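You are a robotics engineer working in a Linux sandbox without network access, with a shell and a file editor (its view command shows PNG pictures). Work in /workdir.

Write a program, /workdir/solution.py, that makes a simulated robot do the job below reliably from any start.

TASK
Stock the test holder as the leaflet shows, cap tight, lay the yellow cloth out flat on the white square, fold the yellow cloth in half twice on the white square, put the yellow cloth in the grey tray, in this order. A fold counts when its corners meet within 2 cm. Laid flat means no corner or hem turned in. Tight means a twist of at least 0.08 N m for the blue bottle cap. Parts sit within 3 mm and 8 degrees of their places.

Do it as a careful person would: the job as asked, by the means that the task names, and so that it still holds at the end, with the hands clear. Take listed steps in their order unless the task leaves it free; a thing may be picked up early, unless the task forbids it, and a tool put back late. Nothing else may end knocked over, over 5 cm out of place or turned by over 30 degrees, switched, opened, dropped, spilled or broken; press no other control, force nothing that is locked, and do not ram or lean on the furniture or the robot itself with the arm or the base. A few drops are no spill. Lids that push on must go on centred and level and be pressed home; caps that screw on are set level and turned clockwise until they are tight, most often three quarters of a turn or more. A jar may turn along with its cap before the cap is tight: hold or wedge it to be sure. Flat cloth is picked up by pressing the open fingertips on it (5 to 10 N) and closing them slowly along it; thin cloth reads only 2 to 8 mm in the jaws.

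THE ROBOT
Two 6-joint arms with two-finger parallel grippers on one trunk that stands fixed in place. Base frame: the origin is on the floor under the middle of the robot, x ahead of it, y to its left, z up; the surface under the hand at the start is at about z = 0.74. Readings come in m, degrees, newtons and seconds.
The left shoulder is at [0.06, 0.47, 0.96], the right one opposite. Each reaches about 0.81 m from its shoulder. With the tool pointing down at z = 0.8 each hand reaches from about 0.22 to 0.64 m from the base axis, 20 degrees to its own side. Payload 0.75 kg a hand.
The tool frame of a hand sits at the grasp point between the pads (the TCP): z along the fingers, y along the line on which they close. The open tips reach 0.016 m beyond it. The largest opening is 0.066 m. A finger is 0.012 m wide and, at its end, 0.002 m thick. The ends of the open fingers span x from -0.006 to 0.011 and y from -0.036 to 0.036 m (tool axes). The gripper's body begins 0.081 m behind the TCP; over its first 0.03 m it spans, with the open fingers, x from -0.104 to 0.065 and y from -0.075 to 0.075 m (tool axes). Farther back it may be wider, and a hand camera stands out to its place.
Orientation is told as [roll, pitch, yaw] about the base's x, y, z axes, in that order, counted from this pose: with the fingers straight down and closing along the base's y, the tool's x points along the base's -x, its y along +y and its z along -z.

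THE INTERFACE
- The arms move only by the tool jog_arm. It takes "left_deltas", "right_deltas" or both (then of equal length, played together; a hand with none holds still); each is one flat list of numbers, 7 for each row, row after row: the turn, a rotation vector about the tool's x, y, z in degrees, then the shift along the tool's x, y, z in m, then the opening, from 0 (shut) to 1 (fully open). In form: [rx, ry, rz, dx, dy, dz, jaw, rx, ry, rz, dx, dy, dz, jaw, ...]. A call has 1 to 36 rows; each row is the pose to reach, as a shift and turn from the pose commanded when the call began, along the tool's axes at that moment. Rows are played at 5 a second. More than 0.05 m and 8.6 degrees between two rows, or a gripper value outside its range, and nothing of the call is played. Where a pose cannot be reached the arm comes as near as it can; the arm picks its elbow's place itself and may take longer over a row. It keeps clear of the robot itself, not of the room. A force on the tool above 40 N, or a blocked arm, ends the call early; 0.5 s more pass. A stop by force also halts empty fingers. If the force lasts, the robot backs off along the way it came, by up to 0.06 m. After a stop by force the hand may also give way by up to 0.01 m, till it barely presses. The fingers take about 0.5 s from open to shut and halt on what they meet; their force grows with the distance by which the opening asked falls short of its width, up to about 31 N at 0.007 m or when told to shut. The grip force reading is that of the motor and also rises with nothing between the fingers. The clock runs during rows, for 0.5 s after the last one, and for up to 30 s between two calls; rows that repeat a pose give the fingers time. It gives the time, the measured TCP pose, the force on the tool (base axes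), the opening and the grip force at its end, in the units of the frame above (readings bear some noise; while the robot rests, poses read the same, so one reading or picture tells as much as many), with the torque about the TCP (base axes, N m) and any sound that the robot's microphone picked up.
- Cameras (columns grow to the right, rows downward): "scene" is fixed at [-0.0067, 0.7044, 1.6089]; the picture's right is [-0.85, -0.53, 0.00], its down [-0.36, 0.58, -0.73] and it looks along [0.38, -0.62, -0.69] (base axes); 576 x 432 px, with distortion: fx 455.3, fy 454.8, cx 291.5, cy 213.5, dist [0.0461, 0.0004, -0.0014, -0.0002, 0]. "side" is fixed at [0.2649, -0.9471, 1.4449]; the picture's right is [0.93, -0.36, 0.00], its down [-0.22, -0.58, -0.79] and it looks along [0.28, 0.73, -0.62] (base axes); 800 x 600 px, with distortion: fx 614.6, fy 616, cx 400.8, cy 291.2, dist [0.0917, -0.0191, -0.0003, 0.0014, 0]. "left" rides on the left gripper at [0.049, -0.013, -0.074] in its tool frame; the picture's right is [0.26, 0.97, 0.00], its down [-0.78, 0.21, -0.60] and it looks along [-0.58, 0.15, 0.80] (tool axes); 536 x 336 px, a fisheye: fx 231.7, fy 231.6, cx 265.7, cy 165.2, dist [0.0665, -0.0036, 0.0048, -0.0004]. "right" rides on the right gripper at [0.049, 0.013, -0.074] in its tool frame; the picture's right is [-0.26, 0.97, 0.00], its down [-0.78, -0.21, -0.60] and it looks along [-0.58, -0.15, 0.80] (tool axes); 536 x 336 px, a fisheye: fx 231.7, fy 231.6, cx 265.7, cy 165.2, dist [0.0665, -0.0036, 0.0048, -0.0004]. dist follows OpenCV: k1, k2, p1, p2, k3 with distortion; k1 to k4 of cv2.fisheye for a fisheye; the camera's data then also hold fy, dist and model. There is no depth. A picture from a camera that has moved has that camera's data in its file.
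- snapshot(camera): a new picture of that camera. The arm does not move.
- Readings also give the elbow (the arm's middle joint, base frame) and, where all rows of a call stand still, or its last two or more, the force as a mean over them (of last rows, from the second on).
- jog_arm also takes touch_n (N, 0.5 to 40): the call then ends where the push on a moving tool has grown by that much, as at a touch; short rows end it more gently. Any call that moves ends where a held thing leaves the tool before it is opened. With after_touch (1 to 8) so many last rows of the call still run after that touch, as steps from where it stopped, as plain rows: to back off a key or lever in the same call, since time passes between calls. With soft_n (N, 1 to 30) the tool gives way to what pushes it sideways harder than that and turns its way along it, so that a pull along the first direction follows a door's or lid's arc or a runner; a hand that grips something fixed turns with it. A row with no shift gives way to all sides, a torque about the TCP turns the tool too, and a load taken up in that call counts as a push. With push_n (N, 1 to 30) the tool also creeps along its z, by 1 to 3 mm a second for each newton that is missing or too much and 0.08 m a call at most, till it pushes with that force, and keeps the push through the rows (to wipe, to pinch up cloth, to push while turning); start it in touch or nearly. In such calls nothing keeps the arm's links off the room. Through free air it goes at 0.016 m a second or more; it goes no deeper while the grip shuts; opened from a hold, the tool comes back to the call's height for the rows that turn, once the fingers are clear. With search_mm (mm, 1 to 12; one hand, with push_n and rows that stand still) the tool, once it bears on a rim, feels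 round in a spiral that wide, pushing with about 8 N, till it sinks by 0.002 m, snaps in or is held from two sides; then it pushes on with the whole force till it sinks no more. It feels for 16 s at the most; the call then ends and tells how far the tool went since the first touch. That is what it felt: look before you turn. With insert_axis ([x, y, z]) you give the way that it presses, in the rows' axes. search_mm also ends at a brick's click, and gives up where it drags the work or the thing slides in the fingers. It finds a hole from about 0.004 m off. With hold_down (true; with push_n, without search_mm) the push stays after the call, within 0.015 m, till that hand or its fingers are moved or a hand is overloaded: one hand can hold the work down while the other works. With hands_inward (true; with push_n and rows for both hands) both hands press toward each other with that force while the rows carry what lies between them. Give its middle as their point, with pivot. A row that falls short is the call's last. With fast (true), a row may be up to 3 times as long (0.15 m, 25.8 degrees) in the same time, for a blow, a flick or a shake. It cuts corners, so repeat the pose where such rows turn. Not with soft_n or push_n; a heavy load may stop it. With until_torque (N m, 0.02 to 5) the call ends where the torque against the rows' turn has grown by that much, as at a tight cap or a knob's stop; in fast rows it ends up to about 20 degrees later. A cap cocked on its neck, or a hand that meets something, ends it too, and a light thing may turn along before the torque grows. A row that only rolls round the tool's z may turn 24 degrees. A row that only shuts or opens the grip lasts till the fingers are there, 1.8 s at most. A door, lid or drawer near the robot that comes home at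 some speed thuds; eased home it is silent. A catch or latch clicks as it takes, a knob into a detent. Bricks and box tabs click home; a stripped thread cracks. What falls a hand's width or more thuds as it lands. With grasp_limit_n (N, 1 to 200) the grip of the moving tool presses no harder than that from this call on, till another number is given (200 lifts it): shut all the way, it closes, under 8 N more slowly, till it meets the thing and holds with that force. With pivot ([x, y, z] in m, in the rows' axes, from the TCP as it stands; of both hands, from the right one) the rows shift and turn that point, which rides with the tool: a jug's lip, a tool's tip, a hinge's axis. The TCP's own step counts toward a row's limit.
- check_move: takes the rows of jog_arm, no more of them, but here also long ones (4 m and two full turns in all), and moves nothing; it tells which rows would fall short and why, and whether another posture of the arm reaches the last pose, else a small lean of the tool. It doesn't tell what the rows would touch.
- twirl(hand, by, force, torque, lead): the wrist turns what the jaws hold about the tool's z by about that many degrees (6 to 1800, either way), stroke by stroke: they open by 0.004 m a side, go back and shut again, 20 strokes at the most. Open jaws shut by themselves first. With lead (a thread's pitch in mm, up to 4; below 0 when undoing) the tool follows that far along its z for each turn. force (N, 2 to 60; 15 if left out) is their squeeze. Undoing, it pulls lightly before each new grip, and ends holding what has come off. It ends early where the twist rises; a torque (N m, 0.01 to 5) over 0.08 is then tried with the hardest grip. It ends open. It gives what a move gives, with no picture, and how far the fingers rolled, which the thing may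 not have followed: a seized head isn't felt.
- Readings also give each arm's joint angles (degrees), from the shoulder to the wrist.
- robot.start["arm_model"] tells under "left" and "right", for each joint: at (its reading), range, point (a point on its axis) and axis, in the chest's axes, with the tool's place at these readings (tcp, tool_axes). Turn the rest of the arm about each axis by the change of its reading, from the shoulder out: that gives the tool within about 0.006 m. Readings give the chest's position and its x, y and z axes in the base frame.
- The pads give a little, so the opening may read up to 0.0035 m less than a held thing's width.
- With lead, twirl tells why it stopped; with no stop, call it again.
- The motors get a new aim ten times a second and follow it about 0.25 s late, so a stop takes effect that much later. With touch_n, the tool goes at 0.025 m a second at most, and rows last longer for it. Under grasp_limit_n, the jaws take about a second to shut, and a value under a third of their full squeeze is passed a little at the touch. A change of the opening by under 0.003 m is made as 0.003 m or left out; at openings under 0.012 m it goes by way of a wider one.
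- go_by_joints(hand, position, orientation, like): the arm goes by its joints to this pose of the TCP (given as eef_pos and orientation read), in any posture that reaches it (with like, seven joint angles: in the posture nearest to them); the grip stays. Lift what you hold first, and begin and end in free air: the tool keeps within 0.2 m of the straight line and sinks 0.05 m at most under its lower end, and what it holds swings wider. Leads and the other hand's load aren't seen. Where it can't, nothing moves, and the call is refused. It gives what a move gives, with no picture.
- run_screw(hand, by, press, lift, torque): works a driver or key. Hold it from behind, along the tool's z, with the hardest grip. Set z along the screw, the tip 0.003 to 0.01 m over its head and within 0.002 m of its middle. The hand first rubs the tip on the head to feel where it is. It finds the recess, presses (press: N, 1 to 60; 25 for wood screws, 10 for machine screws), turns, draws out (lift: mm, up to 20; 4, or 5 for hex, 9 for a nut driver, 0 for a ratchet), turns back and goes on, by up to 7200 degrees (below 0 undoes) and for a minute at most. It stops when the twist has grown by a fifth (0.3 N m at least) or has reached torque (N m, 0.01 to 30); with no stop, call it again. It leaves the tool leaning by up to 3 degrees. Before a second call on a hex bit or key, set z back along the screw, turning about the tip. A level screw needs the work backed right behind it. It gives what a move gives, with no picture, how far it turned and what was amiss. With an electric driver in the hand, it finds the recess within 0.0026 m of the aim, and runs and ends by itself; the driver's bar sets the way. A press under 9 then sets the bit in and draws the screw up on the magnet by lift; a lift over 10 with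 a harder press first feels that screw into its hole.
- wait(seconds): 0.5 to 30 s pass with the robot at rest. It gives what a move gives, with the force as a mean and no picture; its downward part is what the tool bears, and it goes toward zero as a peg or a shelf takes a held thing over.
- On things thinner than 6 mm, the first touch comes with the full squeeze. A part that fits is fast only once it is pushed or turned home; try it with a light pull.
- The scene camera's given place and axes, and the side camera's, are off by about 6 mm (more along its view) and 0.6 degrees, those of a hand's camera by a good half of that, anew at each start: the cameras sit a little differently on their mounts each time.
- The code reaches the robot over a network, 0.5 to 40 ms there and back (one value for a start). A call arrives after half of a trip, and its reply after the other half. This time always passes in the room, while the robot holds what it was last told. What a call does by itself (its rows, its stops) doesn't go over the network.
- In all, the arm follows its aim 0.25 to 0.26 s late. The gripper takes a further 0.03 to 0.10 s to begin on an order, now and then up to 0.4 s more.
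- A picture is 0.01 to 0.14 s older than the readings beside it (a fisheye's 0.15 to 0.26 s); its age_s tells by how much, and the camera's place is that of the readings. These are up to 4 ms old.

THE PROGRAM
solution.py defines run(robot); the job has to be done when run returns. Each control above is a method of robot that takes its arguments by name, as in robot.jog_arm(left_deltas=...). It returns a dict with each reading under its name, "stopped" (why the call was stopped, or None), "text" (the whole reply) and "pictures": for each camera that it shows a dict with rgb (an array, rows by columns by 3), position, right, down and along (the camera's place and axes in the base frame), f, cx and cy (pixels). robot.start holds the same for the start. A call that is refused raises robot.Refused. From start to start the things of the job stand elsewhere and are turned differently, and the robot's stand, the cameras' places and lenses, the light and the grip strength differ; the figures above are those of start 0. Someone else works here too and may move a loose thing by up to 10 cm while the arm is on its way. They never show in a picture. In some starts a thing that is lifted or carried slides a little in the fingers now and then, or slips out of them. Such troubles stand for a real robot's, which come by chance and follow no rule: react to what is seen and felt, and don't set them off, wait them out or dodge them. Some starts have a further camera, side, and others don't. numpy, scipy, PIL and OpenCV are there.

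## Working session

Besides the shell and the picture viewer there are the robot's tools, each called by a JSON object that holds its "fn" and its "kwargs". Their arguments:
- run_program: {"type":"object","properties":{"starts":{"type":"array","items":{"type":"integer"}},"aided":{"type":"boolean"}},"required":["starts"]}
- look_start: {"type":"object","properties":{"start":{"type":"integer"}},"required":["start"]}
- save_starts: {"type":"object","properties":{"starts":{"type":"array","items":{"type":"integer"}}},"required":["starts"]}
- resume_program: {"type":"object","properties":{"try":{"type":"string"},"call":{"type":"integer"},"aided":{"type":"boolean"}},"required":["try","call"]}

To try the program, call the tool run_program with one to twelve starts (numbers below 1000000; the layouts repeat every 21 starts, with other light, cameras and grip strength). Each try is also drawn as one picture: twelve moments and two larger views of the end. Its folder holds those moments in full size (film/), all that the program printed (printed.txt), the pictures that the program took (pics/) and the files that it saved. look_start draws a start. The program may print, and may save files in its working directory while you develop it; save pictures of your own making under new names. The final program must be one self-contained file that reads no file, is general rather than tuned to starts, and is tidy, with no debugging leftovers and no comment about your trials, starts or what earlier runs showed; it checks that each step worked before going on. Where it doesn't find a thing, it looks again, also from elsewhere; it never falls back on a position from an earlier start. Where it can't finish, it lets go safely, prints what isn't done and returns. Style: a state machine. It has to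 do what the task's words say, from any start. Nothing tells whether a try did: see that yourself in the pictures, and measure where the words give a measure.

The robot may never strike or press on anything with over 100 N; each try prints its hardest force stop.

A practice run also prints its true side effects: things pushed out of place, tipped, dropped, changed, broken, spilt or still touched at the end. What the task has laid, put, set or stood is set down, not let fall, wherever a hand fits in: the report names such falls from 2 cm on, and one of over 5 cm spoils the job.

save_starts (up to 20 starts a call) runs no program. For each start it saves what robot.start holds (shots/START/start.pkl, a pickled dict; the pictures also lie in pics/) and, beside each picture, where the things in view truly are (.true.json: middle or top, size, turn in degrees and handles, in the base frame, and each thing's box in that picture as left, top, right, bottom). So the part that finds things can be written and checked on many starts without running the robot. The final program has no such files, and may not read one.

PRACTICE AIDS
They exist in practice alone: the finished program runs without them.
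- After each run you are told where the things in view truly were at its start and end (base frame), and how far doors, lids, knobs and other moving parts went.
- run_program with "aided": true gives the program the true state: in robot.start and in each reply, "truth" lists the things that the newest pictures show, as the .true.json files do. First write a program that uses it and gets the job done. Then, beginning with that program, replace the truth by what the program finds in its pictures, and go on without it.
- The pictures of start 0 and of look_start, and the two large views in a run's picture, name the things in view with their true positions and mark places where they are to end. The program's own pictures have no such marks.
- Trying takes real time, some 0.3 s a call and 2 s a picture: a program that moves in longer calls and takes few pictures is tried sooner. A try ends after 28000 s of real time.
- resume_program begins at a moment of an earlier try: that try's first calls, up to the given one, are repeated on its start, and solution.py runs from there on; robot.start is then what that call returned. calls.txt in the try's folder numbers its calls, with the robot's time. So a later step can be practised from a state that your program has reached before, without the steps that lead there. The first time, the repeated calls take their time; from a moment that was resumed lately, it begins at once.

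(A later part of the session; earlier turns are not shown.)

View /workdir/view/b.png

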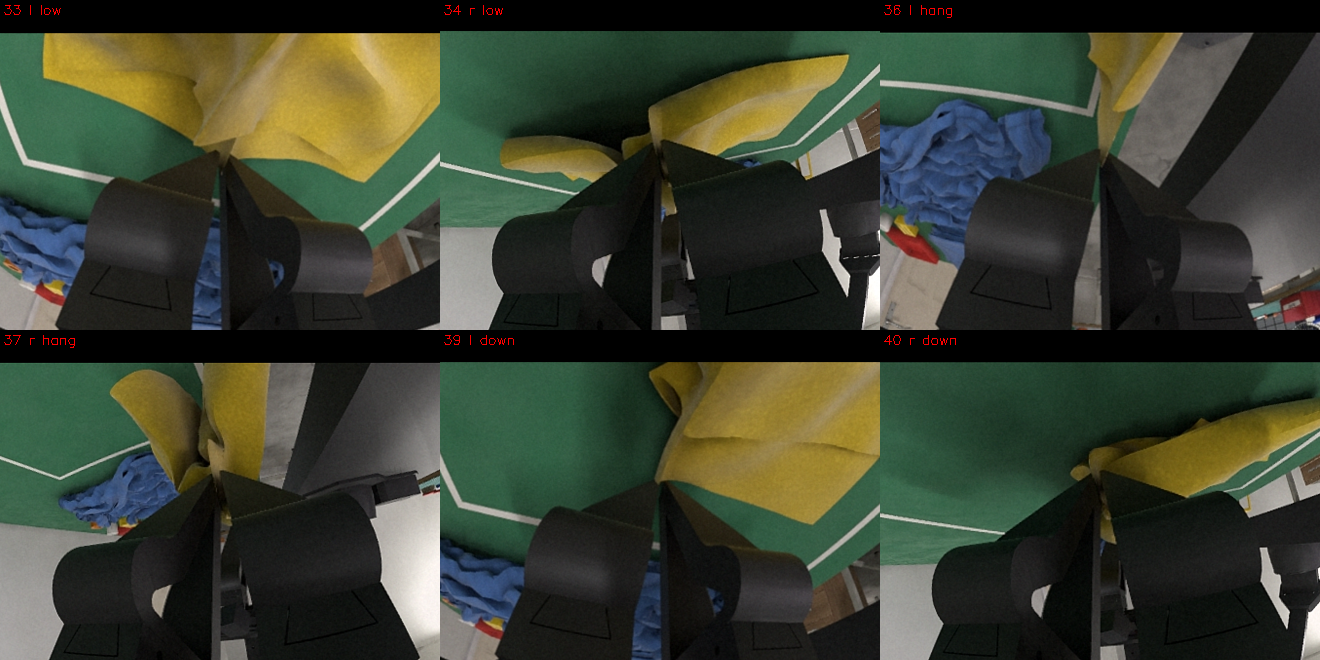

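```bash
cd /workdir; cat runs/039_start9/out.txt runs/040_start9/out.txt | cut -c1-150; grep -n -i -B1 -A3 "drop\|'d'" exp/old_cloth.txt | head -20
```

```text
start 9 bench 0.7386 [('cell', [0.582, -0.318, 0.763]), ('bottle', [0.561, -0.221, 0.775]), ('cell', [0.669, -0.165, 0.762]), ('cell', [0.541, -0.13, 
PAR T=[dict(d=0.0021),dict(d=0.0015,PUSH=6,DRAG=4)]
{'d': 0.0021}
    down tip [12, 0, 1] open 0.036 bottom [3, 7, 1] top [8, 8, 1] tilt 3.2
    close0 tip [23, -1, 1] open 0.0221 bottom [14, 6, 0] top [14, 10, 1] tilt 5.1
    close1 tip [32, 1, 1] open 0.0116 bottom [29, 7, 0] top [28, 11, 0] tilt 9.0
    close2 tip [32, 3, 3] open 0.0061 bottom [32, 9, 0] top [31, 12, 2] tilt 14.2
    up tip [34, 0, 64] open 0.002 bottom [36, 5, 59] top [33, 11, 72] tilt 14.4
    free tip [32, 5, 84] open 0.0401 bottom [12, 11, 2] top [9, 16, 3] tilt 14.2
{'d': 0.0015, 'PUSH': 6, 'DRAG': 4}
    down tip [13, 0, 0] open 0.0337 bottom [0, 11, 1] top [1, 9, 6] tilt 2.1
    close0 tip [18, -1, 0] open 0.0218 bottom [7, 10, 0] top [8, 9, 7] tilt 3.3
    close1 tip [22, 2, 0] open 0.0133 bottom [16, 12, 0] top [15, 12, 7] tilt 5.7
    close2 tip [28, 4, 2] open 0.0065 bottom [26, 13, 4] top [25, 13, 7] tilt 13.7
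    up tip [29, 0, 60] open 0.002 bottom [28, 9, 66] top [28, 9, 67] tilt 13.7
    free tip [25, 3, 82] open 0.0401 bottom [3, 15, 2] top [16, 21, 1] tilt 13.5
start 9 bench 0.7386 [('cell', [0.582, -0.318, 0.763]), ('bottle', [0.561, -0.221, 0.775]), ('cell', [0.669, -0.165, 0.762]), ('cell', [0.541, -0.13, 
PAR T=[dict(d=0.0015,PUSH=6,DRAG=2,INSIDE=0.045),dict(d=0.0021,PUSH=8,DRAG=5,INSIDE=0.045)]
{'d': 0.0015, 'PUSH': 6, 'DRAG': 2, 'INSIDE': 0.045}
    down tip [17, -1, 1] open 0.0503 bottom [3, 7, 1] top [8, 6, 2] tilt 1.4
    close0 tip [25, -1, 1] open 0.0333 bottom [10, 7, 1] top [10, 5, 2] tilt 2.1
    close1 tip [35, 0, 1] open 0.0143 bottom [31, 7, 1] top [30, 5, 4] tilt 4.2
    close2 tip [39, 0, 1] open 0.0044 bottom [39, 8, 2] top [38, 6, 4] tilt 13.5
    up tip [39, -1, 61] open 0.0027 bottom [39, 7, 61] top [38, 4, 64] tilt 13.5
    free tip [37, 2, 83] open 0.0398 bottom [14, 9, 1] top [12, 8, 3] tilt 13.4
{'d': 0.0021, 'PUSH': 8, 'DRAG': 5, 'INSIDE': 0.045}
    down tip [18, -1, 0] open 0.051 bottom [8, 12, 1] top [10, 12, 2] tilt 1.9
    close0 tip [23, -1, 0] open 0.0354 bottom [8, 13, 1] top [5, 12, 2] tilt 2.6
    close1 tip [33, 1, 0] open 0.0163 bottom [24, 11, 0] top [24, 13, 2] tilt 6.0
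    close2 tip [40, 3, 0] open 0.0024 bottom [38, 11, 8] top [40, 14, 3] tilt 13.6
    up tip [40, 2, 57] open 0.002 bottom [38, 8, 66] top [40, 13, 59] tilt 13.2
    free tip [41, 2, 75] open 0.0401 bottom [12, 23, 5] top [13, 25, 6] tilt 13.4
```

```bash
cd /workdir; wc -l src/*.py; cat src/i_cloth.py
```

```text
   175 src/a_geometry.py
   304 src/b_arm.py
   237 src/c_views.py
   206 src/d_shapes.py
   317 src/e_scene.py
   243 src/f_room.py
   182 src/g_parts.py
   229 src/h_stock.py
   820 src/i_cloth.py
   223 src/j_job.py
  2936 total


# ---------------------------------------------------------------- seeing the cloth

CLOTH_GRID = Grid([0.18, -0.72], [0.76, 0.54], 0.002)
CLOTH_SIDE = 0.25


def flat(heading):
    return toward(heading)[:2]


class Tip:
    """A pointed place of the cloth's outline, and how much it differs from a corner that lies flat."""

    def __init__(self, point, inward, oddness):
        self.point, self.inward, self.oddness = point, inward, oddness


class Outline:
    """The cloth as seen from above."""

    def __init__(self, views, z):
        grid = CLOTH_GRID
        yellow, seen = np.ones(grid.shape, np.float32), np.zeros(grid.shape, bool)
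        for view in views:
            sees, rgb = grid.look(view, z)
            yellow[sees] = np.minimum(yellow[sees], likeness("cloth", rgb))
            seen |= sees
        patches, count = ndimage.label(ndimage.binary_opening((yellow > 0.5) & seen, np.ones((3, 3))))
        sizes = np.bincount(patches.ravel())[1:]
        if not count or sizes.max() * grid.cell ** 2 < 0.003:
            raise Moved("the cloth is not to be seen")
        self.mask = ndimage.binary_fill_holes(ndimage.binary_closing(patches == 1 + sizes.argmax(), iterations=2))
        self.whole = seen[ndimage.binary_dilation(self.mask, iterations=2)].mean() > 0.998
        self.measure()

    def measure(self):
        grid = CLOTH_GRID
        self.share, self.centre = self.mask.sum() * (grid.cell / CLOTH_SIDE) ** 2, grid.xy[self.mask].mean(0)
        self.inside = (ndimage.distance_transform_edt(self.mask) - ndimage.distance_transform_edt(~self.mask)) * grid.cell
        border = max(cv2.findContours(self.mask.astype(np.uint8), cv2.RETR_EXTERNAL, cv2.CHAIN_APPROX_NONE)[0], key=len)
        self.border = border[:, 0] * grid.cell + grid.low
        self.box = cv2.boxPoints(cv2.minAreaRect(self.border.astype(np.float32))).astype(float)
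        self.sides = norm(self.box[1:3] - self.box[:2]) + grid.cell
        self.gaps = norm(self.box[:, None] - self.border).min(1)
        self.tips = self.find_tips()

    def depth_at(self, X):
        return CLOTH_GRID.read(self.inside + 1, X) - 1

    def reach(self, point, heading):
        """How far the cloth goes on from a point."""
        steps = np.arange(0.0, 0.4, 0.001)
        return steps[np.argmax(self.depth_at(point + steps[:, None] * flat(heading)) < 0)]

    def axis_near(self, heading):
        """The heading along a side of the cloth that comes nearest to a given one."""
        return heading + wrap(4 * (heading_of(self.box[1] - self.box[0]) - heading)) / 4

    def widths(self, heading):
        """The cloth's length along a heading, near its one side, in the middle and near its other side."""
        spots = [self.centre + flat(heading + side) * max(self.reach(self.centre, heading + side) - 0.025, 0) * abs(side) / 90
                 for side in (90, 0, -90)]
        return np.array([self.reach(spot, heading) + self.reach(spot, heading + 180) for spot in spots])

    def corner(self, heading):
        return self.border[np.argmax(self.border @ flat(heading))]

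    def lies_flat(self, lenient):
        """Whether four whole hems show, skewed or not. If lenient, the very tip of a corner may stand up."""
        corners = np.array([self.corner(self.axis_near(0) + turn) for turn in (45, 135, 225, 315)])
        hems, depths = norm(corners - np.roll(corners, 1, 0)), self.depth_at(np.linspace(corners, np.roll(corners, 1, 0), 30)[2:-2])
        shortest, bulge = (0.2325, 0.017) if lenient else (0.239, 0.0125)
        return self.share > 1.0 and hems.min() > shortest and -0.015 < depths.min() and depths.max() < bulge

    def folds(self, lenient):
        """How many times the cloth is neatly folded in half: 0 if it lies flat, None if it is in disorder."""
        widths = np.array([self.widths(self.axis_near(0) + turn) for turn in (0, 90)])
        halved = widths.mean(1) < 0.75 * CLOTH_SIDE
        if not halved.any():
            return 0 if self.lies_flat(lenient) else None
        least, most = np.where(halved, 0.113, 0.238), np.where(halved, 0.141 if halved.all() else 0.137, 0.27)
        return int(halved.sum()) if np.all((least < widths.min(1)) & (widths.max(1) < most)) and self.gaps.max() < 0.017 else None

    def midway(self, point, heading):
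        """The middle of the cloth on a line through a point."""
        return point + flat(heading) * (self.reach(point, heading) - self.reach(point, heading + 180)) / 2

    def find_tips(self):
        lengths = np.r_[0, np.cumsum(norm(np.diff(self.border, axis=0)))]
        border = np.stack([np.interp(np.arange(0, lengths[-1], 0.002), lengths, column) for column in self.border.T], 1)
        smooth, angles = ndimage.gaussian_filter1d(border, 1.0, axis=0, mode="wrap"), []
        for reach in (26, 13):
            back, ahead = (unit(np.roll(smooth, k, 0) - smooth) for k in (reach, -reach))
            inward = unit(back + ahead)
            angles.append(np.where(self.depth_at(smooth + 0.008 * inward) > 0.002,
                                   np.degrees(np.arccos(np.clip(np.sum(back * ahead, 1), -1, 1))), 180))
        sharpest = (angles[1] == ndimage.minimum_filter1d(angles[1], 25, mode="wrap")) & (angles[1] < 150)
        return [Tip(border[k], inward[k], (abs(angles[0][k] - 93) + abs(angles[1][k] - 96)) / 40) for k in np.flatnonzero(sharpest)]

    def spot_near(self, point, closing, opening):
        """The place nearest to a point where both fingertips, closing along a heading, come down on cloth."""
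        spots = CLOTH_GRID.xy[self.mask]
        spots = spots[norm(spots - point) < 0.08]
        half = flat(closing) * opening / 2
        good = np.minimum(self.depth_at(spots + half), self.depth_at(spots - half)) > 0.009
        return spots[good][np.argmin(norm(spots[good] - point))] if good.any() else None

    def hems(self, tried):
        """Pairs of tips that may be the ends of one hem, with a cost for each, the likeliest first.
        Tips at the places that have been tried count as less likely."""
        pairs = []
        for first, second in itertools.combinations(self.tips, 2):
            span = second.point - first.point
            across = (self.border - first.point) @ unit([-span[1], span[0]])
            beyond = min(across.max(), -across.min())
            length = (norm(span) - CLOTH_SIDE) / (0.02 if norm(span) > CLOTH_SIDE else 0.1 - 0.08 * self.share)
            again = sum(norm(tip.point - xy) < 0.06 for tip in (first, second) for xy in tried) * (0.3 + 0.9 * ramp(self.share, 0.9, 0.7))
            if norm(span) > 0.12:
                pairs.append((min(first.oddness, 2) + min(second.oddness, 2) + abs(length) + beyond / 0.02 + again, first, second))
        return sorted(pairs, key=lambda pair: pair[0])


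# ---------------------------------------------------------------- handling the cloth

class Pinch:
    """Where a hand takes the cloth; its fingers close across the heading. `inward` leads to more of the cloth."""

    def __init__(self, hands, arm, spot, heading, inward, least_lean=-40):
        self.hands, self.arm, self.spot, self.heading, self.least_lean = hands, arm, spot, heading, least_lean
        self.inward = at_height(unit(inward), 0.0)
        self.cost, self.pose = hands.pose(arm, hands.point(spot), heading, True, least_lean)
        if self.pose and hands.place.clearance([self.pose], hands.OPENING, cloth=False)[0] < 0.004:
            self.cost, self.pose = np.inf, None

    def move_to_edge(self, inset):
        """Look at the edge of the cloth from just above, and move the pinch so that the lowest corners of the
        fingertips come down that far inside. Gives how far inward it was moved."""
        view, steps, edges = self.hands.place.look(self.arm), np.arange(-0.025, 0.015, 0.0005), []
        for aside in np.linspace(-0.012, 0.012, 5):
            X = self.hands.point(self.spot, 0.001) + steps[:, None] * self.inward + aside * np.cross(UP, self.inward)
            pixels = view.pixels(X)
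            seen = view.sees(X, pixels)
            first = np.argmax(seen & (likeness("cloth", view.colours(pixels)) > 0.5))
            edges += [steps[first]] * bool(first > 1 and seen[first - 2])
        note("edge", np.array(edges) * 1e3)
        across = self.pose[1][:, 0]
        corner = -np.sign(across[2]) * across @ self.inward * self.hands.TIP_WIDTH / 2
        shift = np.clip(np.median(edges) + inset - corner if edges else 0.0, -0.012, 0.012)
        self.spot, self.pose = self.spot + self.inward[:2] * shift, (self.pose[0] + self.inward * shift, self.pose[1])
        return shift

    def push_back(self, start, end):
        """Slide the upper layer inward with the open fingertips, between two distances from the pinch. Gives how far it went."""
        hands, arm, (p, R), push = self.hands, self.arm, self.pose, -UP * 3.0
        hands.shift({arm: self.pose}, self.inward * start + UP * 0.005, step=0.015)
        play({arm: [arm.command_to_push(arm.joints_for(p + self.inward * start, R, margin=-9.0), push)]})
        before = arm.pose[0]
        hands.shift({arm: self.pose}, self.inward * end, step=0.005, force=push + self.inward * 2.0)
        gone = (arm.pose[0] - before) @ self.inward
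        note("pushed back", (before - p) * 1e3, (arm.pose[0] - p) * 1e3)
        hands.lead({arm: [(p + self.inward * end + UP * 0.015, R), (p + UP * 0.025, R)]}, step=0.015)
        return gone


class EdgePinch:
    """Takes all layers at a folded edge. One fingertip holds them down, while the other, a little lower, scrapes
    over the bench from outside and pushes them up into a ridge."""

    OUTSIDE, INSIDE, DROP, MOST_TILT, PUSH, DRAG = 0.004, 0.036, 0.0016, 14.0, 6.5, 2.5
    least_lean = -40

    def __init__(self, hands, arm, edge, inward, side):
        self.hands, self.arm, self.spot, self.inward = hands, arm, edge + flat(inward) * self.INSIDE, toward(inward)
        self.heading, self.sense, self.middle = inward + side, -np.sign(side), hands.point(self.spot, self.DROP / 2)
        self.span = self.OUTSIDE + self.INSIDE
        self.cost, self.shut = hands.pose(arm, self.middle, self.heading, True, tilt=self.tilt_at(0.0))
        self.pose = self.shut and self.pose_at(self.span)
        if self.pose and (arm.joints_for(*self.pose, margin=1.0) is None
                          or hands.place.clearance([self.pose], self.span, cloth=False)[0] < 0.004):
            self.cost, self.pose = np.inf, None

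    def tilt_at(self, opening):
        return self.sense * min(np.degrees(np.arctan2(self.DROP, opening + 0.002)), self.MOST_TILT)

    def pose_at(self, opening):
        (p, R), T = self.shut, rotation(toward(self.heading) * np.radians(self.tilt_at(opening) - self.tilt_at(0.0)))
        return self.middle + T @ (p - self.middle) - self.inward * opening / 2, T @ R

    def push_at(self, opening, force):
        return self.arm.command_to_push(self.arm.joints_for(*self.pose_at(opening), margin=-9.0), force)

    def take(self):
        hands, arm = self.hands, self.arm
        hands.hover({arm: self.pose}, self.span)
        hands.shift({arm: self.pose}, UP * 0.006, step=0.015)
        play({arm: [self.push_at(self.span, -UP * self.PUSH)]})
        while True:
            openings = np.r_[np.linspace(arm.opening, 0.0, 2 + int(arm.opening / 0.004))[1:], 0.0]
            if play({arm: [self.push_at(opening, self.inward * self.DRAG - UP * self.PUSH) for opening in openings]}, 0.0):
                break
            arm.check_stop()
            arm.jaw = arm.opening / arm.MAX_OPENING
        arm.grip(0.0, rows=2)
        note("shut", (hands.tip(arm) - hands.point(self.spot)) * 1e3, arm.opening, arm.squeeze)


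class Hands:
    """Handles cloth, with one hand or with both side by side."""

    OPENING, PUSH, THINNEST, SINGLE = 0.046, 4.0, 0.001, 0.0027
    TIP, TIP_WIDTH = np.array([0.004, 0.0, 0.016]), 0.0085

    def __init__(self, place):
        self.place = place

    def point(self, xy, height=0.0):
        return at_height(xy, self.place.bench + height)

    def pose(self, arm, tip, heading, level, least_lean=-40, tilt=0.0):
        """The cost and the pose that bring the fingertips to a point, closing across a heading. If `level`, the
        hand leans toward that heading, so that the line between them has no other tilt than the given one."""
        best, way = (np.inf, None), heading if level else arm.heading_to(tip)
        steepest = 55 + 29 * ramp(tip[2] - self.place.bench, 0.03, 0.12)
        for lean in np.arange(steepest, least_lean if level else max(least_lean, 0), -2):
            R = tool_axes(way, lean, heading - way)
            if max(R[2, 0], abs(R[2, 1])) > np.sin(np.radians(steepest - 14)) and steepest < 70:
                continue
            R = rotation(toward(heading) * np.radians(tilt)) @ R
            p = tip - R @ self.TIP + UP * (abs(R[2, 0]) * self.TIP_WIDTH / 2 + self.floor(arm))
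            q = arm.joints_for(p, R)
            cost = np.inf if q is None else arm.strain(q) + (lean / 45) ** 2 + 0.2 - 0.9 * R[:, 2] @ toward(arm.heading_to(tip))
            if cost < best[0]:
                best = cost, (p, R)
        return best

    @staticmethod
    def floor(arm):
        """How much higher than reckoned a hand meets the bench, going by its last pinches of a single layer."""
        return np.median(arm.touches[-3:]) if arm.touches else 0.0

    def tip(self, arm):
        p, R = arm.pose
        return p + R @ self.TIP

    def pinches(self, arm, outline, point, heading):
        """The ways to pinch the cloth near a point, the best first; it is best with the given heading."""
        ways = []
        for change in (0, 22, -22, 45, -45, 68, -68, 90):
            spot = outline.spot_near(point, heading + change + 90, self.OPENING)
            for flip in (0, 180) if spot is not None else ():
                ways.append(Pinch(self, arm, spot, heading + change + flip, spot - point))
                ways[-1].cost += abs(change) / 25 + (norm(spot - point) - self.OPENING / 2 - 0.01) / 0.02
        return sorted((pinch for pinch in ways if pinch.pose), key=lambda pinch: pinch.cost)

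    def approach(self, poses, opening):
        """Take each hand to a pose, whichever has to go first."""
        for attempt in range(4):
            try:
                for arm in list(poses)[::(-1) ** attempt]:
                    self.place.travel(arm, poses[arm], opening=opening)
                return
            except Blocked:
                if attempt == 3:
                    raise
                if attempt > 0:
                    self.place.park_both()

    def hover(self, poses, opening):
        """Take the hands over their poses; a hand that has none keeps away."""
        if len(poses) == 1:
< truncated lines 285-575 >
...(corners[0] - corners[1]))
        behind = np.array([cls.HALF_DIAGONAL - cls.INSIDE, 0.0]) / np.sqrt(2)

        def courses():
            for run, share in itertools.product((0.075, 0.06, 0.045), (1.0, 0.5, 0.0)):
                end = np.array([here[0] + run, here[1] + np.clip(aim[1] - here[1], -0.4 * run, 0.4 * run) * share])
                pinches = [Pinch(hands, arm, spot, arm.heading_to(spot + (end - here) / 2), here - end) for arm, spot in zip(hands.place.arms, spots)]
                yield cls(hands, pinches, end, turn, end - behind)

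        return cls.best(courses(), "draw the cloth out", 1)

    @classmethod
    def options(cls, tip, outward, aim, least):
        """The slides by a corner, each with a cost for what it leaves to be done. The cloth swings in as a trailer does."""
        spot = tip.point - flat(outward) * cls.INSIDE
        for swerve, run in itertools.product(np.arange(-24, 25, 4), np.arange(least, 0.2, 0.005)):
            turn = swerve - 2 * np.degrees(np.arctan(np.tan(np.radians(swerve / 2)) * np.exp(-run / cls.TRAIL)))
            end, diagonals = spot + run * flat(outward + swerve), np.array([flat(outward + turn + side) for side in (0, 90)])
            middle = end - diagonals[0] * (cls.HALF_DIAGONAL - cls.INSIDE)
            short, long = np.sort(np.abs(diagonals @ (aim - middle)))
            cost = short / 0.01 + 3 * ramp(long, 0.003, 0.025) + (long + run) / 0.1 + abs(wrap(4 * (outward + turn - 45))) / 12
            yield cost + abs(swerve) / 20, spot, end, turn, middle, middle + cls.HALF_DIAGONAL * np.vstack([diagonals, -diagonals])

    @classmethod
    def by_corner(cls, hands, outline, aim, lies_flat):
        """Bring the open cloth toward an aim; if it is not flat yet, far enough to pull its hems out."""
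        place, options = hands.place, []
        for tip in (tip for tip in outline.tips if tip.oddness < 0.8):
            outward = outline.axis_near(heading_of(-tip.inward) - 45) + 45
            options += [(cost + 2 * tip.oddness * (not lies_flat), *rest) for cost, *rest in cls.options(tip, outward, aim, 0.015 if lies_flat else 0.07)]

        def courses():
            for _, spot, end, turn, middle, corners in sorted(options, key=lambda option: option[0]):
                hems = hands.point(np.linspace(corners, np.roll(corners, 1, 0), 8), 0.008)
                if (any(max(arm.distance_to(spot), arm.distance_to(end)) < 0.72 for arm in place.arms)
                        and place.room_at(hems, cloth=False).min() > 0 and place.square.own(hems)[..., 0].min() > -Square.HALF - 0.04):
                    yield from cls.between(hands, spot, end, turn, middle)

        return cls.best(itertools.islice(courses(), 90), "slide the cloth", 1)

    def run(self):
        hands, inward = self.hands, self.pinches[0].inward
        poses, goals = {pinch.arm: pinch.pose for pinch in self.pinches}, self.poses_at((self.end, 0.0, 1.0), self.width * 1.03)
        hands.hover(poses, 0.004)
        hands.shift(poses, UP * 0.003, step=0.015)
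        play({arm: [arm.command_to_push(arm.joints_for(*pose, margin=-9.0), -UP * self.PUSH)] for arm, pose in poses.items()})
        note("pressed", *[(hands.tip(pinch.arm) - hands.point(pinch.spot)) * 1e3 for pinch in self.pinches])
        aims = dict(goals)
        for _ in range(4):
            hands.shift(aims, 0.0, step=0.01, force=-UP * self.PUSH - inward * self.DRAG)
            shorts = {arm: at_height((p - arm.pose[0])[:2], 0.0) for arm, (p, _) in goals.items()}
            note("short", *[short * 1e3 for short in shorts.values()])
            if max(-short @ inward for short in shorts.values()) < 0.003 * len(poses):
                break
            aims = {arm: (p + shorts[arm], R) for arm, (p, R) in aims.items()}
        hands.lead(self.ways([(self.end, 0.02, 1.0), (self.end, 0.06, 1.0)], self.width * 1.03)[0], step=0.025)


class Spreading:
    """Chooses the steps that lead to a flat cloth on the square. It is opened up at a home where both hands reach
    it well, and slid from there to its aim."""

    def __init__(self, hands):
        self.hands, self.tried = hands, []
        self.steps = self.slides = 0
        self.was_flat = self.just_laid = False
        square = hands.place.square.origin[:2]
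        for share in np.linspace(0, 1, 5):
            self.aim = square - [0.02 * share, 0.006 + 0.016 * share]
            if hands.pose(hands.place.arms[1], hands.point(self.aim - [0.0, 0.1]), 90, True)[1]:
                break
        self.home = np.array([min(square[0] + 0.015, 0.45), min(self.aim[1] - 0.06, 0.04)])

    @property
    def lenient(self):
        """A corner's tip that keeps standing up after many steps, or that a slide has raised, is let be."""
        return self.steps > 6 or self.was_flat

    def slide(self, outline, lies_flat):
        if outline.share > 0.8 and abs(outline.axis_near(0)) < 25 and self.slides < (6 if lies_flat else 1):
            with contextlib.suppress(NoWay):
                return Slide.by_corner(self.hands, outline, self.aim, lies_flat)

    def pull(self, outline):
        if self.just_laid and outline.share > 0.72 and abs(outline.axis_near(0)) < 20:
            with contextlib.suppress(NoWay):
                return Slide.by_far_hem(self.hands, outline, self.aim)

    def lay(self, outline):
        """The likeliest way to lay the cloth out by one of its hems; toward the robot is better than away from it."""
        best = np.inf, None
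        for cost, *tips in outline.hems(self.tried)[:5] if norm(outline.centre - self.home) < 0.13 or outline.share > 0.6 else ():
            if cost > min(best[0] - 1, 7):
                break
            with contextlib.suppress(Failed):
                lay = Lay.plan(self.hands, outline, tips, self.home)
                best = min(best, (cost + 0.4 * lay.cost + 1.8 * lay.away * ramp(outline.share, 0.4, 0.7), lay), key=lambda option: option[0])
        return best[1]

    def fetch(self, outline):
        """A way to bring the cloth home: it is lifted off the tray, or drawn over the bench."""
        middle = self.home if norm(outline.centre - self.home) > 0.05 else self.home + [0.0, 0.08]
        if np.abs(self.hands.place.tray.own(self.hands.point(outline.centre))[:2]).max() < Tray.HALF + 0.03:
            return Lift.plan(self.hands, outline, middle)
        return Tow.plan(self.hands, outline, middle, self.tried)

    def step(self, outline):
        """Do the next step. Gives where the cloth should then be."""
        lies_flat = outline.lies_flat(self.lenient)
        course = lies_flat and self.slide(outline, True) or self.pull(outline) or self.lay(outline)
        if not course or isinstance(course, Lay) and course.away:
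            course = self.slide(outline, lies_flat) or course or self.fetch(outline)
        note(course=course)
        self.slides = self.slides + 1 if isinstance(course, Slide) else 0
        self.steps, self.was_flat = self.steps + 1, lies_flat and self.slides > 0
        self.just_laid = isinstance(course, Lay) and not course.away
        self.tried += [pinch.spot for pinch in course.pinches]
        course.run()
        self.tried = [self.hands.tip(pinch.arm)[:2] for pinch in course.pinches]
        return course.middle


class Fold(Course):
    """Lifts the cloth along its middle, so that its halves hang together, and lays them down along a heading."""

    HANG = CLOTH_SIDE / 2 - Hands.OPENING / 2

    def __init__(self, hands, pinches, turn, heading, edge, spare):
        super().__init__(hands, pinches, turn)
        self.way = flat(heading)
        self.end, self.middle = edge - self.way * hands.OPENING / 2, edge - self.way * CLOTH_SIDE / 4
        start, shares = self.end - self.way * (self.HANG + spare), np.linspace(0, 1, 2 + int(abs(turn) / 20))
        self.rise = [(self.here, 0.03, 0.0)] + [(self.here + (start - self.here) * share, self.HANG + 0.045, share) for share in shares]
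        self.fall = [(start + self.way * 0.005, self.HANG + 0.025, 1.0), (self.end - self.way * 0.02, 0.024, 1.0), (self.end, 0.01, 1.0)]
        self.leave = [(self.end + self.way * ahead, height, 1.0) for ahead, height in ((0.01, 0.01), (0.024, 0.01), (0.024, 0.06))]
        self.rate(self.rise + self.fall + self.leave)

    @staticmethod
    def pairs(hands, outline, shift, flips, least_leans):
        """The ways to pinch both ends of the line across the middle of the cloth, the best first."""
        along, choices = outline.axis_near(0), []
        for arm, side, own_flips, least_lean in zip(hands.place.arms, (along + 90, along - 90), flips, least_leans):
            spot = outline.midway(outline.centre + flat(side) * (outline.reach(outline.centre, side) - 0.025), along) + flat(along) * shift
            spot = spot + flat(side) * (outline.reach(spot, side) - 0.008)
            choices.append([Pinch(hands, arm, spot, side + change + flip, -flat(side), least_lean)
                            for change in (0, 8, -8, 16, -16) for flip in own_flips])
            for pinch in choices[-1]:
                pinch.cost += abs(wrap(2 * (pinch.heading - side))) / 24
        return sorted(itertools.product(*choices), key=lambda pair: pair[0].cost + pair[1].cost)

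    def aim(self):
        for pinch, inset in zip(self.pinches, self.INSETS):
            pinch.move_to_edge(inset)

    def run(self):
        hands = self.hands
        hands.hover({pinch.arm: pinch.pose for pinch in self.pinches}, hands.OPENING)
        hands.shift({pinch.arm: pinch.pose for pinch in self.pinches}, UP * 0.025)
        self.aim()
        hands.grasp(self.pinches, retry=False)
        width = norm(self.pinches[0].spot - self.pinches[1].spot) + self.SPREAD
        self.follow(self.rise, width, 0.02, rest=3)
        self.follow(self.fall, width, 0.018)
        hands.lead(self.ways(self.leave[:1], width)[0], opening=0.02)
        hands.lead(self.ways(self.leave[1:], width)[0], step=0.012)


class FirstFold(Fold):
    """The cloth is turned in the air, so that the fold comes to lie on the right, where the second fold can be reached."""

    INSETS, SPREAD, SHIFT = (0.0045, 0.0045), 0.004, -0.003

    def is_level(self, pinch, height, share):
        """A hand that draws the cloth toward its shoulder may lean that way."""
        return height < 0.035 and (share == 0 or self.way @ flat(pinch.arm.heading_to(self.end)) > -0.6)

    @classmethod
    def plan(cls, hands, outline):
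        x, y = hands.place.square.origin[:2]
        pairs, turn = cls.pairs(hands, outline, cls.SHIFT, ((180, 0), (180,)), (-40, 32))[:4], -90 - outline.axis_near(0)
        ideal = np.clip(0.05, y - Square.HALF + 0.008, y)
        return cls.best((cls(hands, pair, turn, -90, np.array([min(x - 0.005, 0.465), ideal - over]), spare)
                         for over, spare in ((0.0, 0.06), (-0.012, 0.06), (-0.022, 0.06), (0.0, 0.04), (0.01, 0.04), (0.01, 0.025), (0.02, 0.025), (0.03, 0.02))
                         for pair in pairs), "fold the cloth", 1)


class SecondFold(Fold):
    """The fold comes to lie away from the robot. Fingertips take only the layer that they press on, so at the open
    edge the upper layer is first pushed back from a ledge of the lower one."""

    INSETS, SPREAD, LEDGE = (0.0042, 0.0045), 0.003, 0.008

    def is_level(self, pinch, height, share):
        return True

    @classmethod
    def plan(cls, hands, outline):
        x = hands.place.square.origin[0]
        pairs = [pair for leans in ((12, 44), (12, 50), (6, 40)) for pair in cls.pairs(hands, outline, 0.0, ((0,), (180,)), leans)[:3]]
        return cls.best((cls(hands, pair, -outline.axis_near(0), 0, np.array([x + ahead, outline.centre[1]]), spare)
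                         for ahead, spare in ((0.03, 0.06), (0.015, 0.05), (0.0, 0.04), (-0.015, 0.03)) for pair in pairs), "fold the cloth again", 1)

    def aim(self):
        super().aim()
        pinch, ledge = self.pinches[0], 0.0
        for _ in range(3):
            ledge += pinch.push_back(ledge + 0.007, self.LEDGE + 0.009) - pinch.move_to_edge(self.INSETS[0])
            note("ledge", ledge)
            if ledge > self.LEDGE - 0.002:
                return
        raise Moved("the lower layer is not to be seen")


class Stow(Course):
    """Draws the folded cloth into the tray by the corner where its layers are joined. It swings in as a trailer
    does, and enters along the tray's diagonal."""

    INSET, ALL_LAYERS, TRAIL = 0.012, 0.0035, 0.1

    def __init__(self, hands, pinch, outward, heading):
        super().__init__(hands, [pinch], wrap(heading - outward))
        self.middle = hands.place.tray.origin[:2]
        end = self.middle + flat(heading) * 0.06
        guides = [self.here, self.here + flat(outward - 35) * 0.16, end - flat(heading - 8) * 0.22, end]
        path, facing = [sum(w * guide for w, guide in zip(((1 - t) ** 3, 3 * t * (1 - t) ** 2, 3 * t * t * (1 - t), t ** 3), guides))
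                        for t in np.linspace(0, 1, 13)], outward
        self.rise, self.carry = [(self.here, 0.012, 0.0)], []
        for before, xy in zip(path, path[1:]):
            facing += wrap(heading_of(xy - before) - facing) * (1 - np.exp(-norm(xy - before) / self.TRAIL))
            self.carry.append((xy, 0.036 + 0.014 * ramp(norm(xy - end), 0.3, 0.2), (facing - outward) / self.turn))
        share, way = self.carry[-1][2], flat(heading)
        self.fall = [(end, 0.014, share)]
        self.leave = [(end + way * 0.008, 0.01, share), (end + way * 0.008, 0.07, share)]
        del self.carry[-1]
        self.rate(self.rise + self.carry + self.fall + self.leave)

    @classmethod
    def plan(cls, hands, outline):
        arm, along = hands.place.arms[1], outline.axis_near(0)
        heading = wrap(4 * heading_of(hands.place.tray.axes[:, 0])) / 4 - 135
        spot = outline.centre + flat(along - 90) * (outline.reach(outline.centre, along - 90) - 0.025)
        edge = spot + flat(along) * outline.reach(spot, along) + flat(along - 90) * (0.025 - cls.INSET)
        pinches = sorted((EdgePinch(hands, arm, edge, along + 180 + change, side) for change in (0, -10, -20) for side in (-90, 90)),
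                         key=lambda pinch: pinch.cost + angle_between(pinch.inward, -toward(along)) / 20)
        return cls.best((cls(hands, pinch, along - 45, heading) for pinch in pinches), "reach the tray", 1)

    def run(self):
        hands, pinch = self.hands, self.pinches[0]
        pinch.take()
        self.follow(self.rise, 0.0, 0.012)
        if pinch.arm.opening < self.ALL_LAYERS:
            hands.lead({pinch.arm: [(pinch.pose[0] + UP * 0.008, pinch.pose[1])]}, step=0.005, opening=pinch.span)
            hands.shift({pinch.arm: pinch.pose}, UP * 0.06)
            raise Moved("the fingers did not get all the layers")
        self.follow(self.carry, 0.0, 0.018)
        self.follow(self.fall, 0.0, 0.012)
        hands.lead(self.ways(self.leave[:1], 0.0)[0], opening=0.03, rest=3)
        hands.lead(self.ways(self.leave[1:], 0.0)[0], step=0.015)
```

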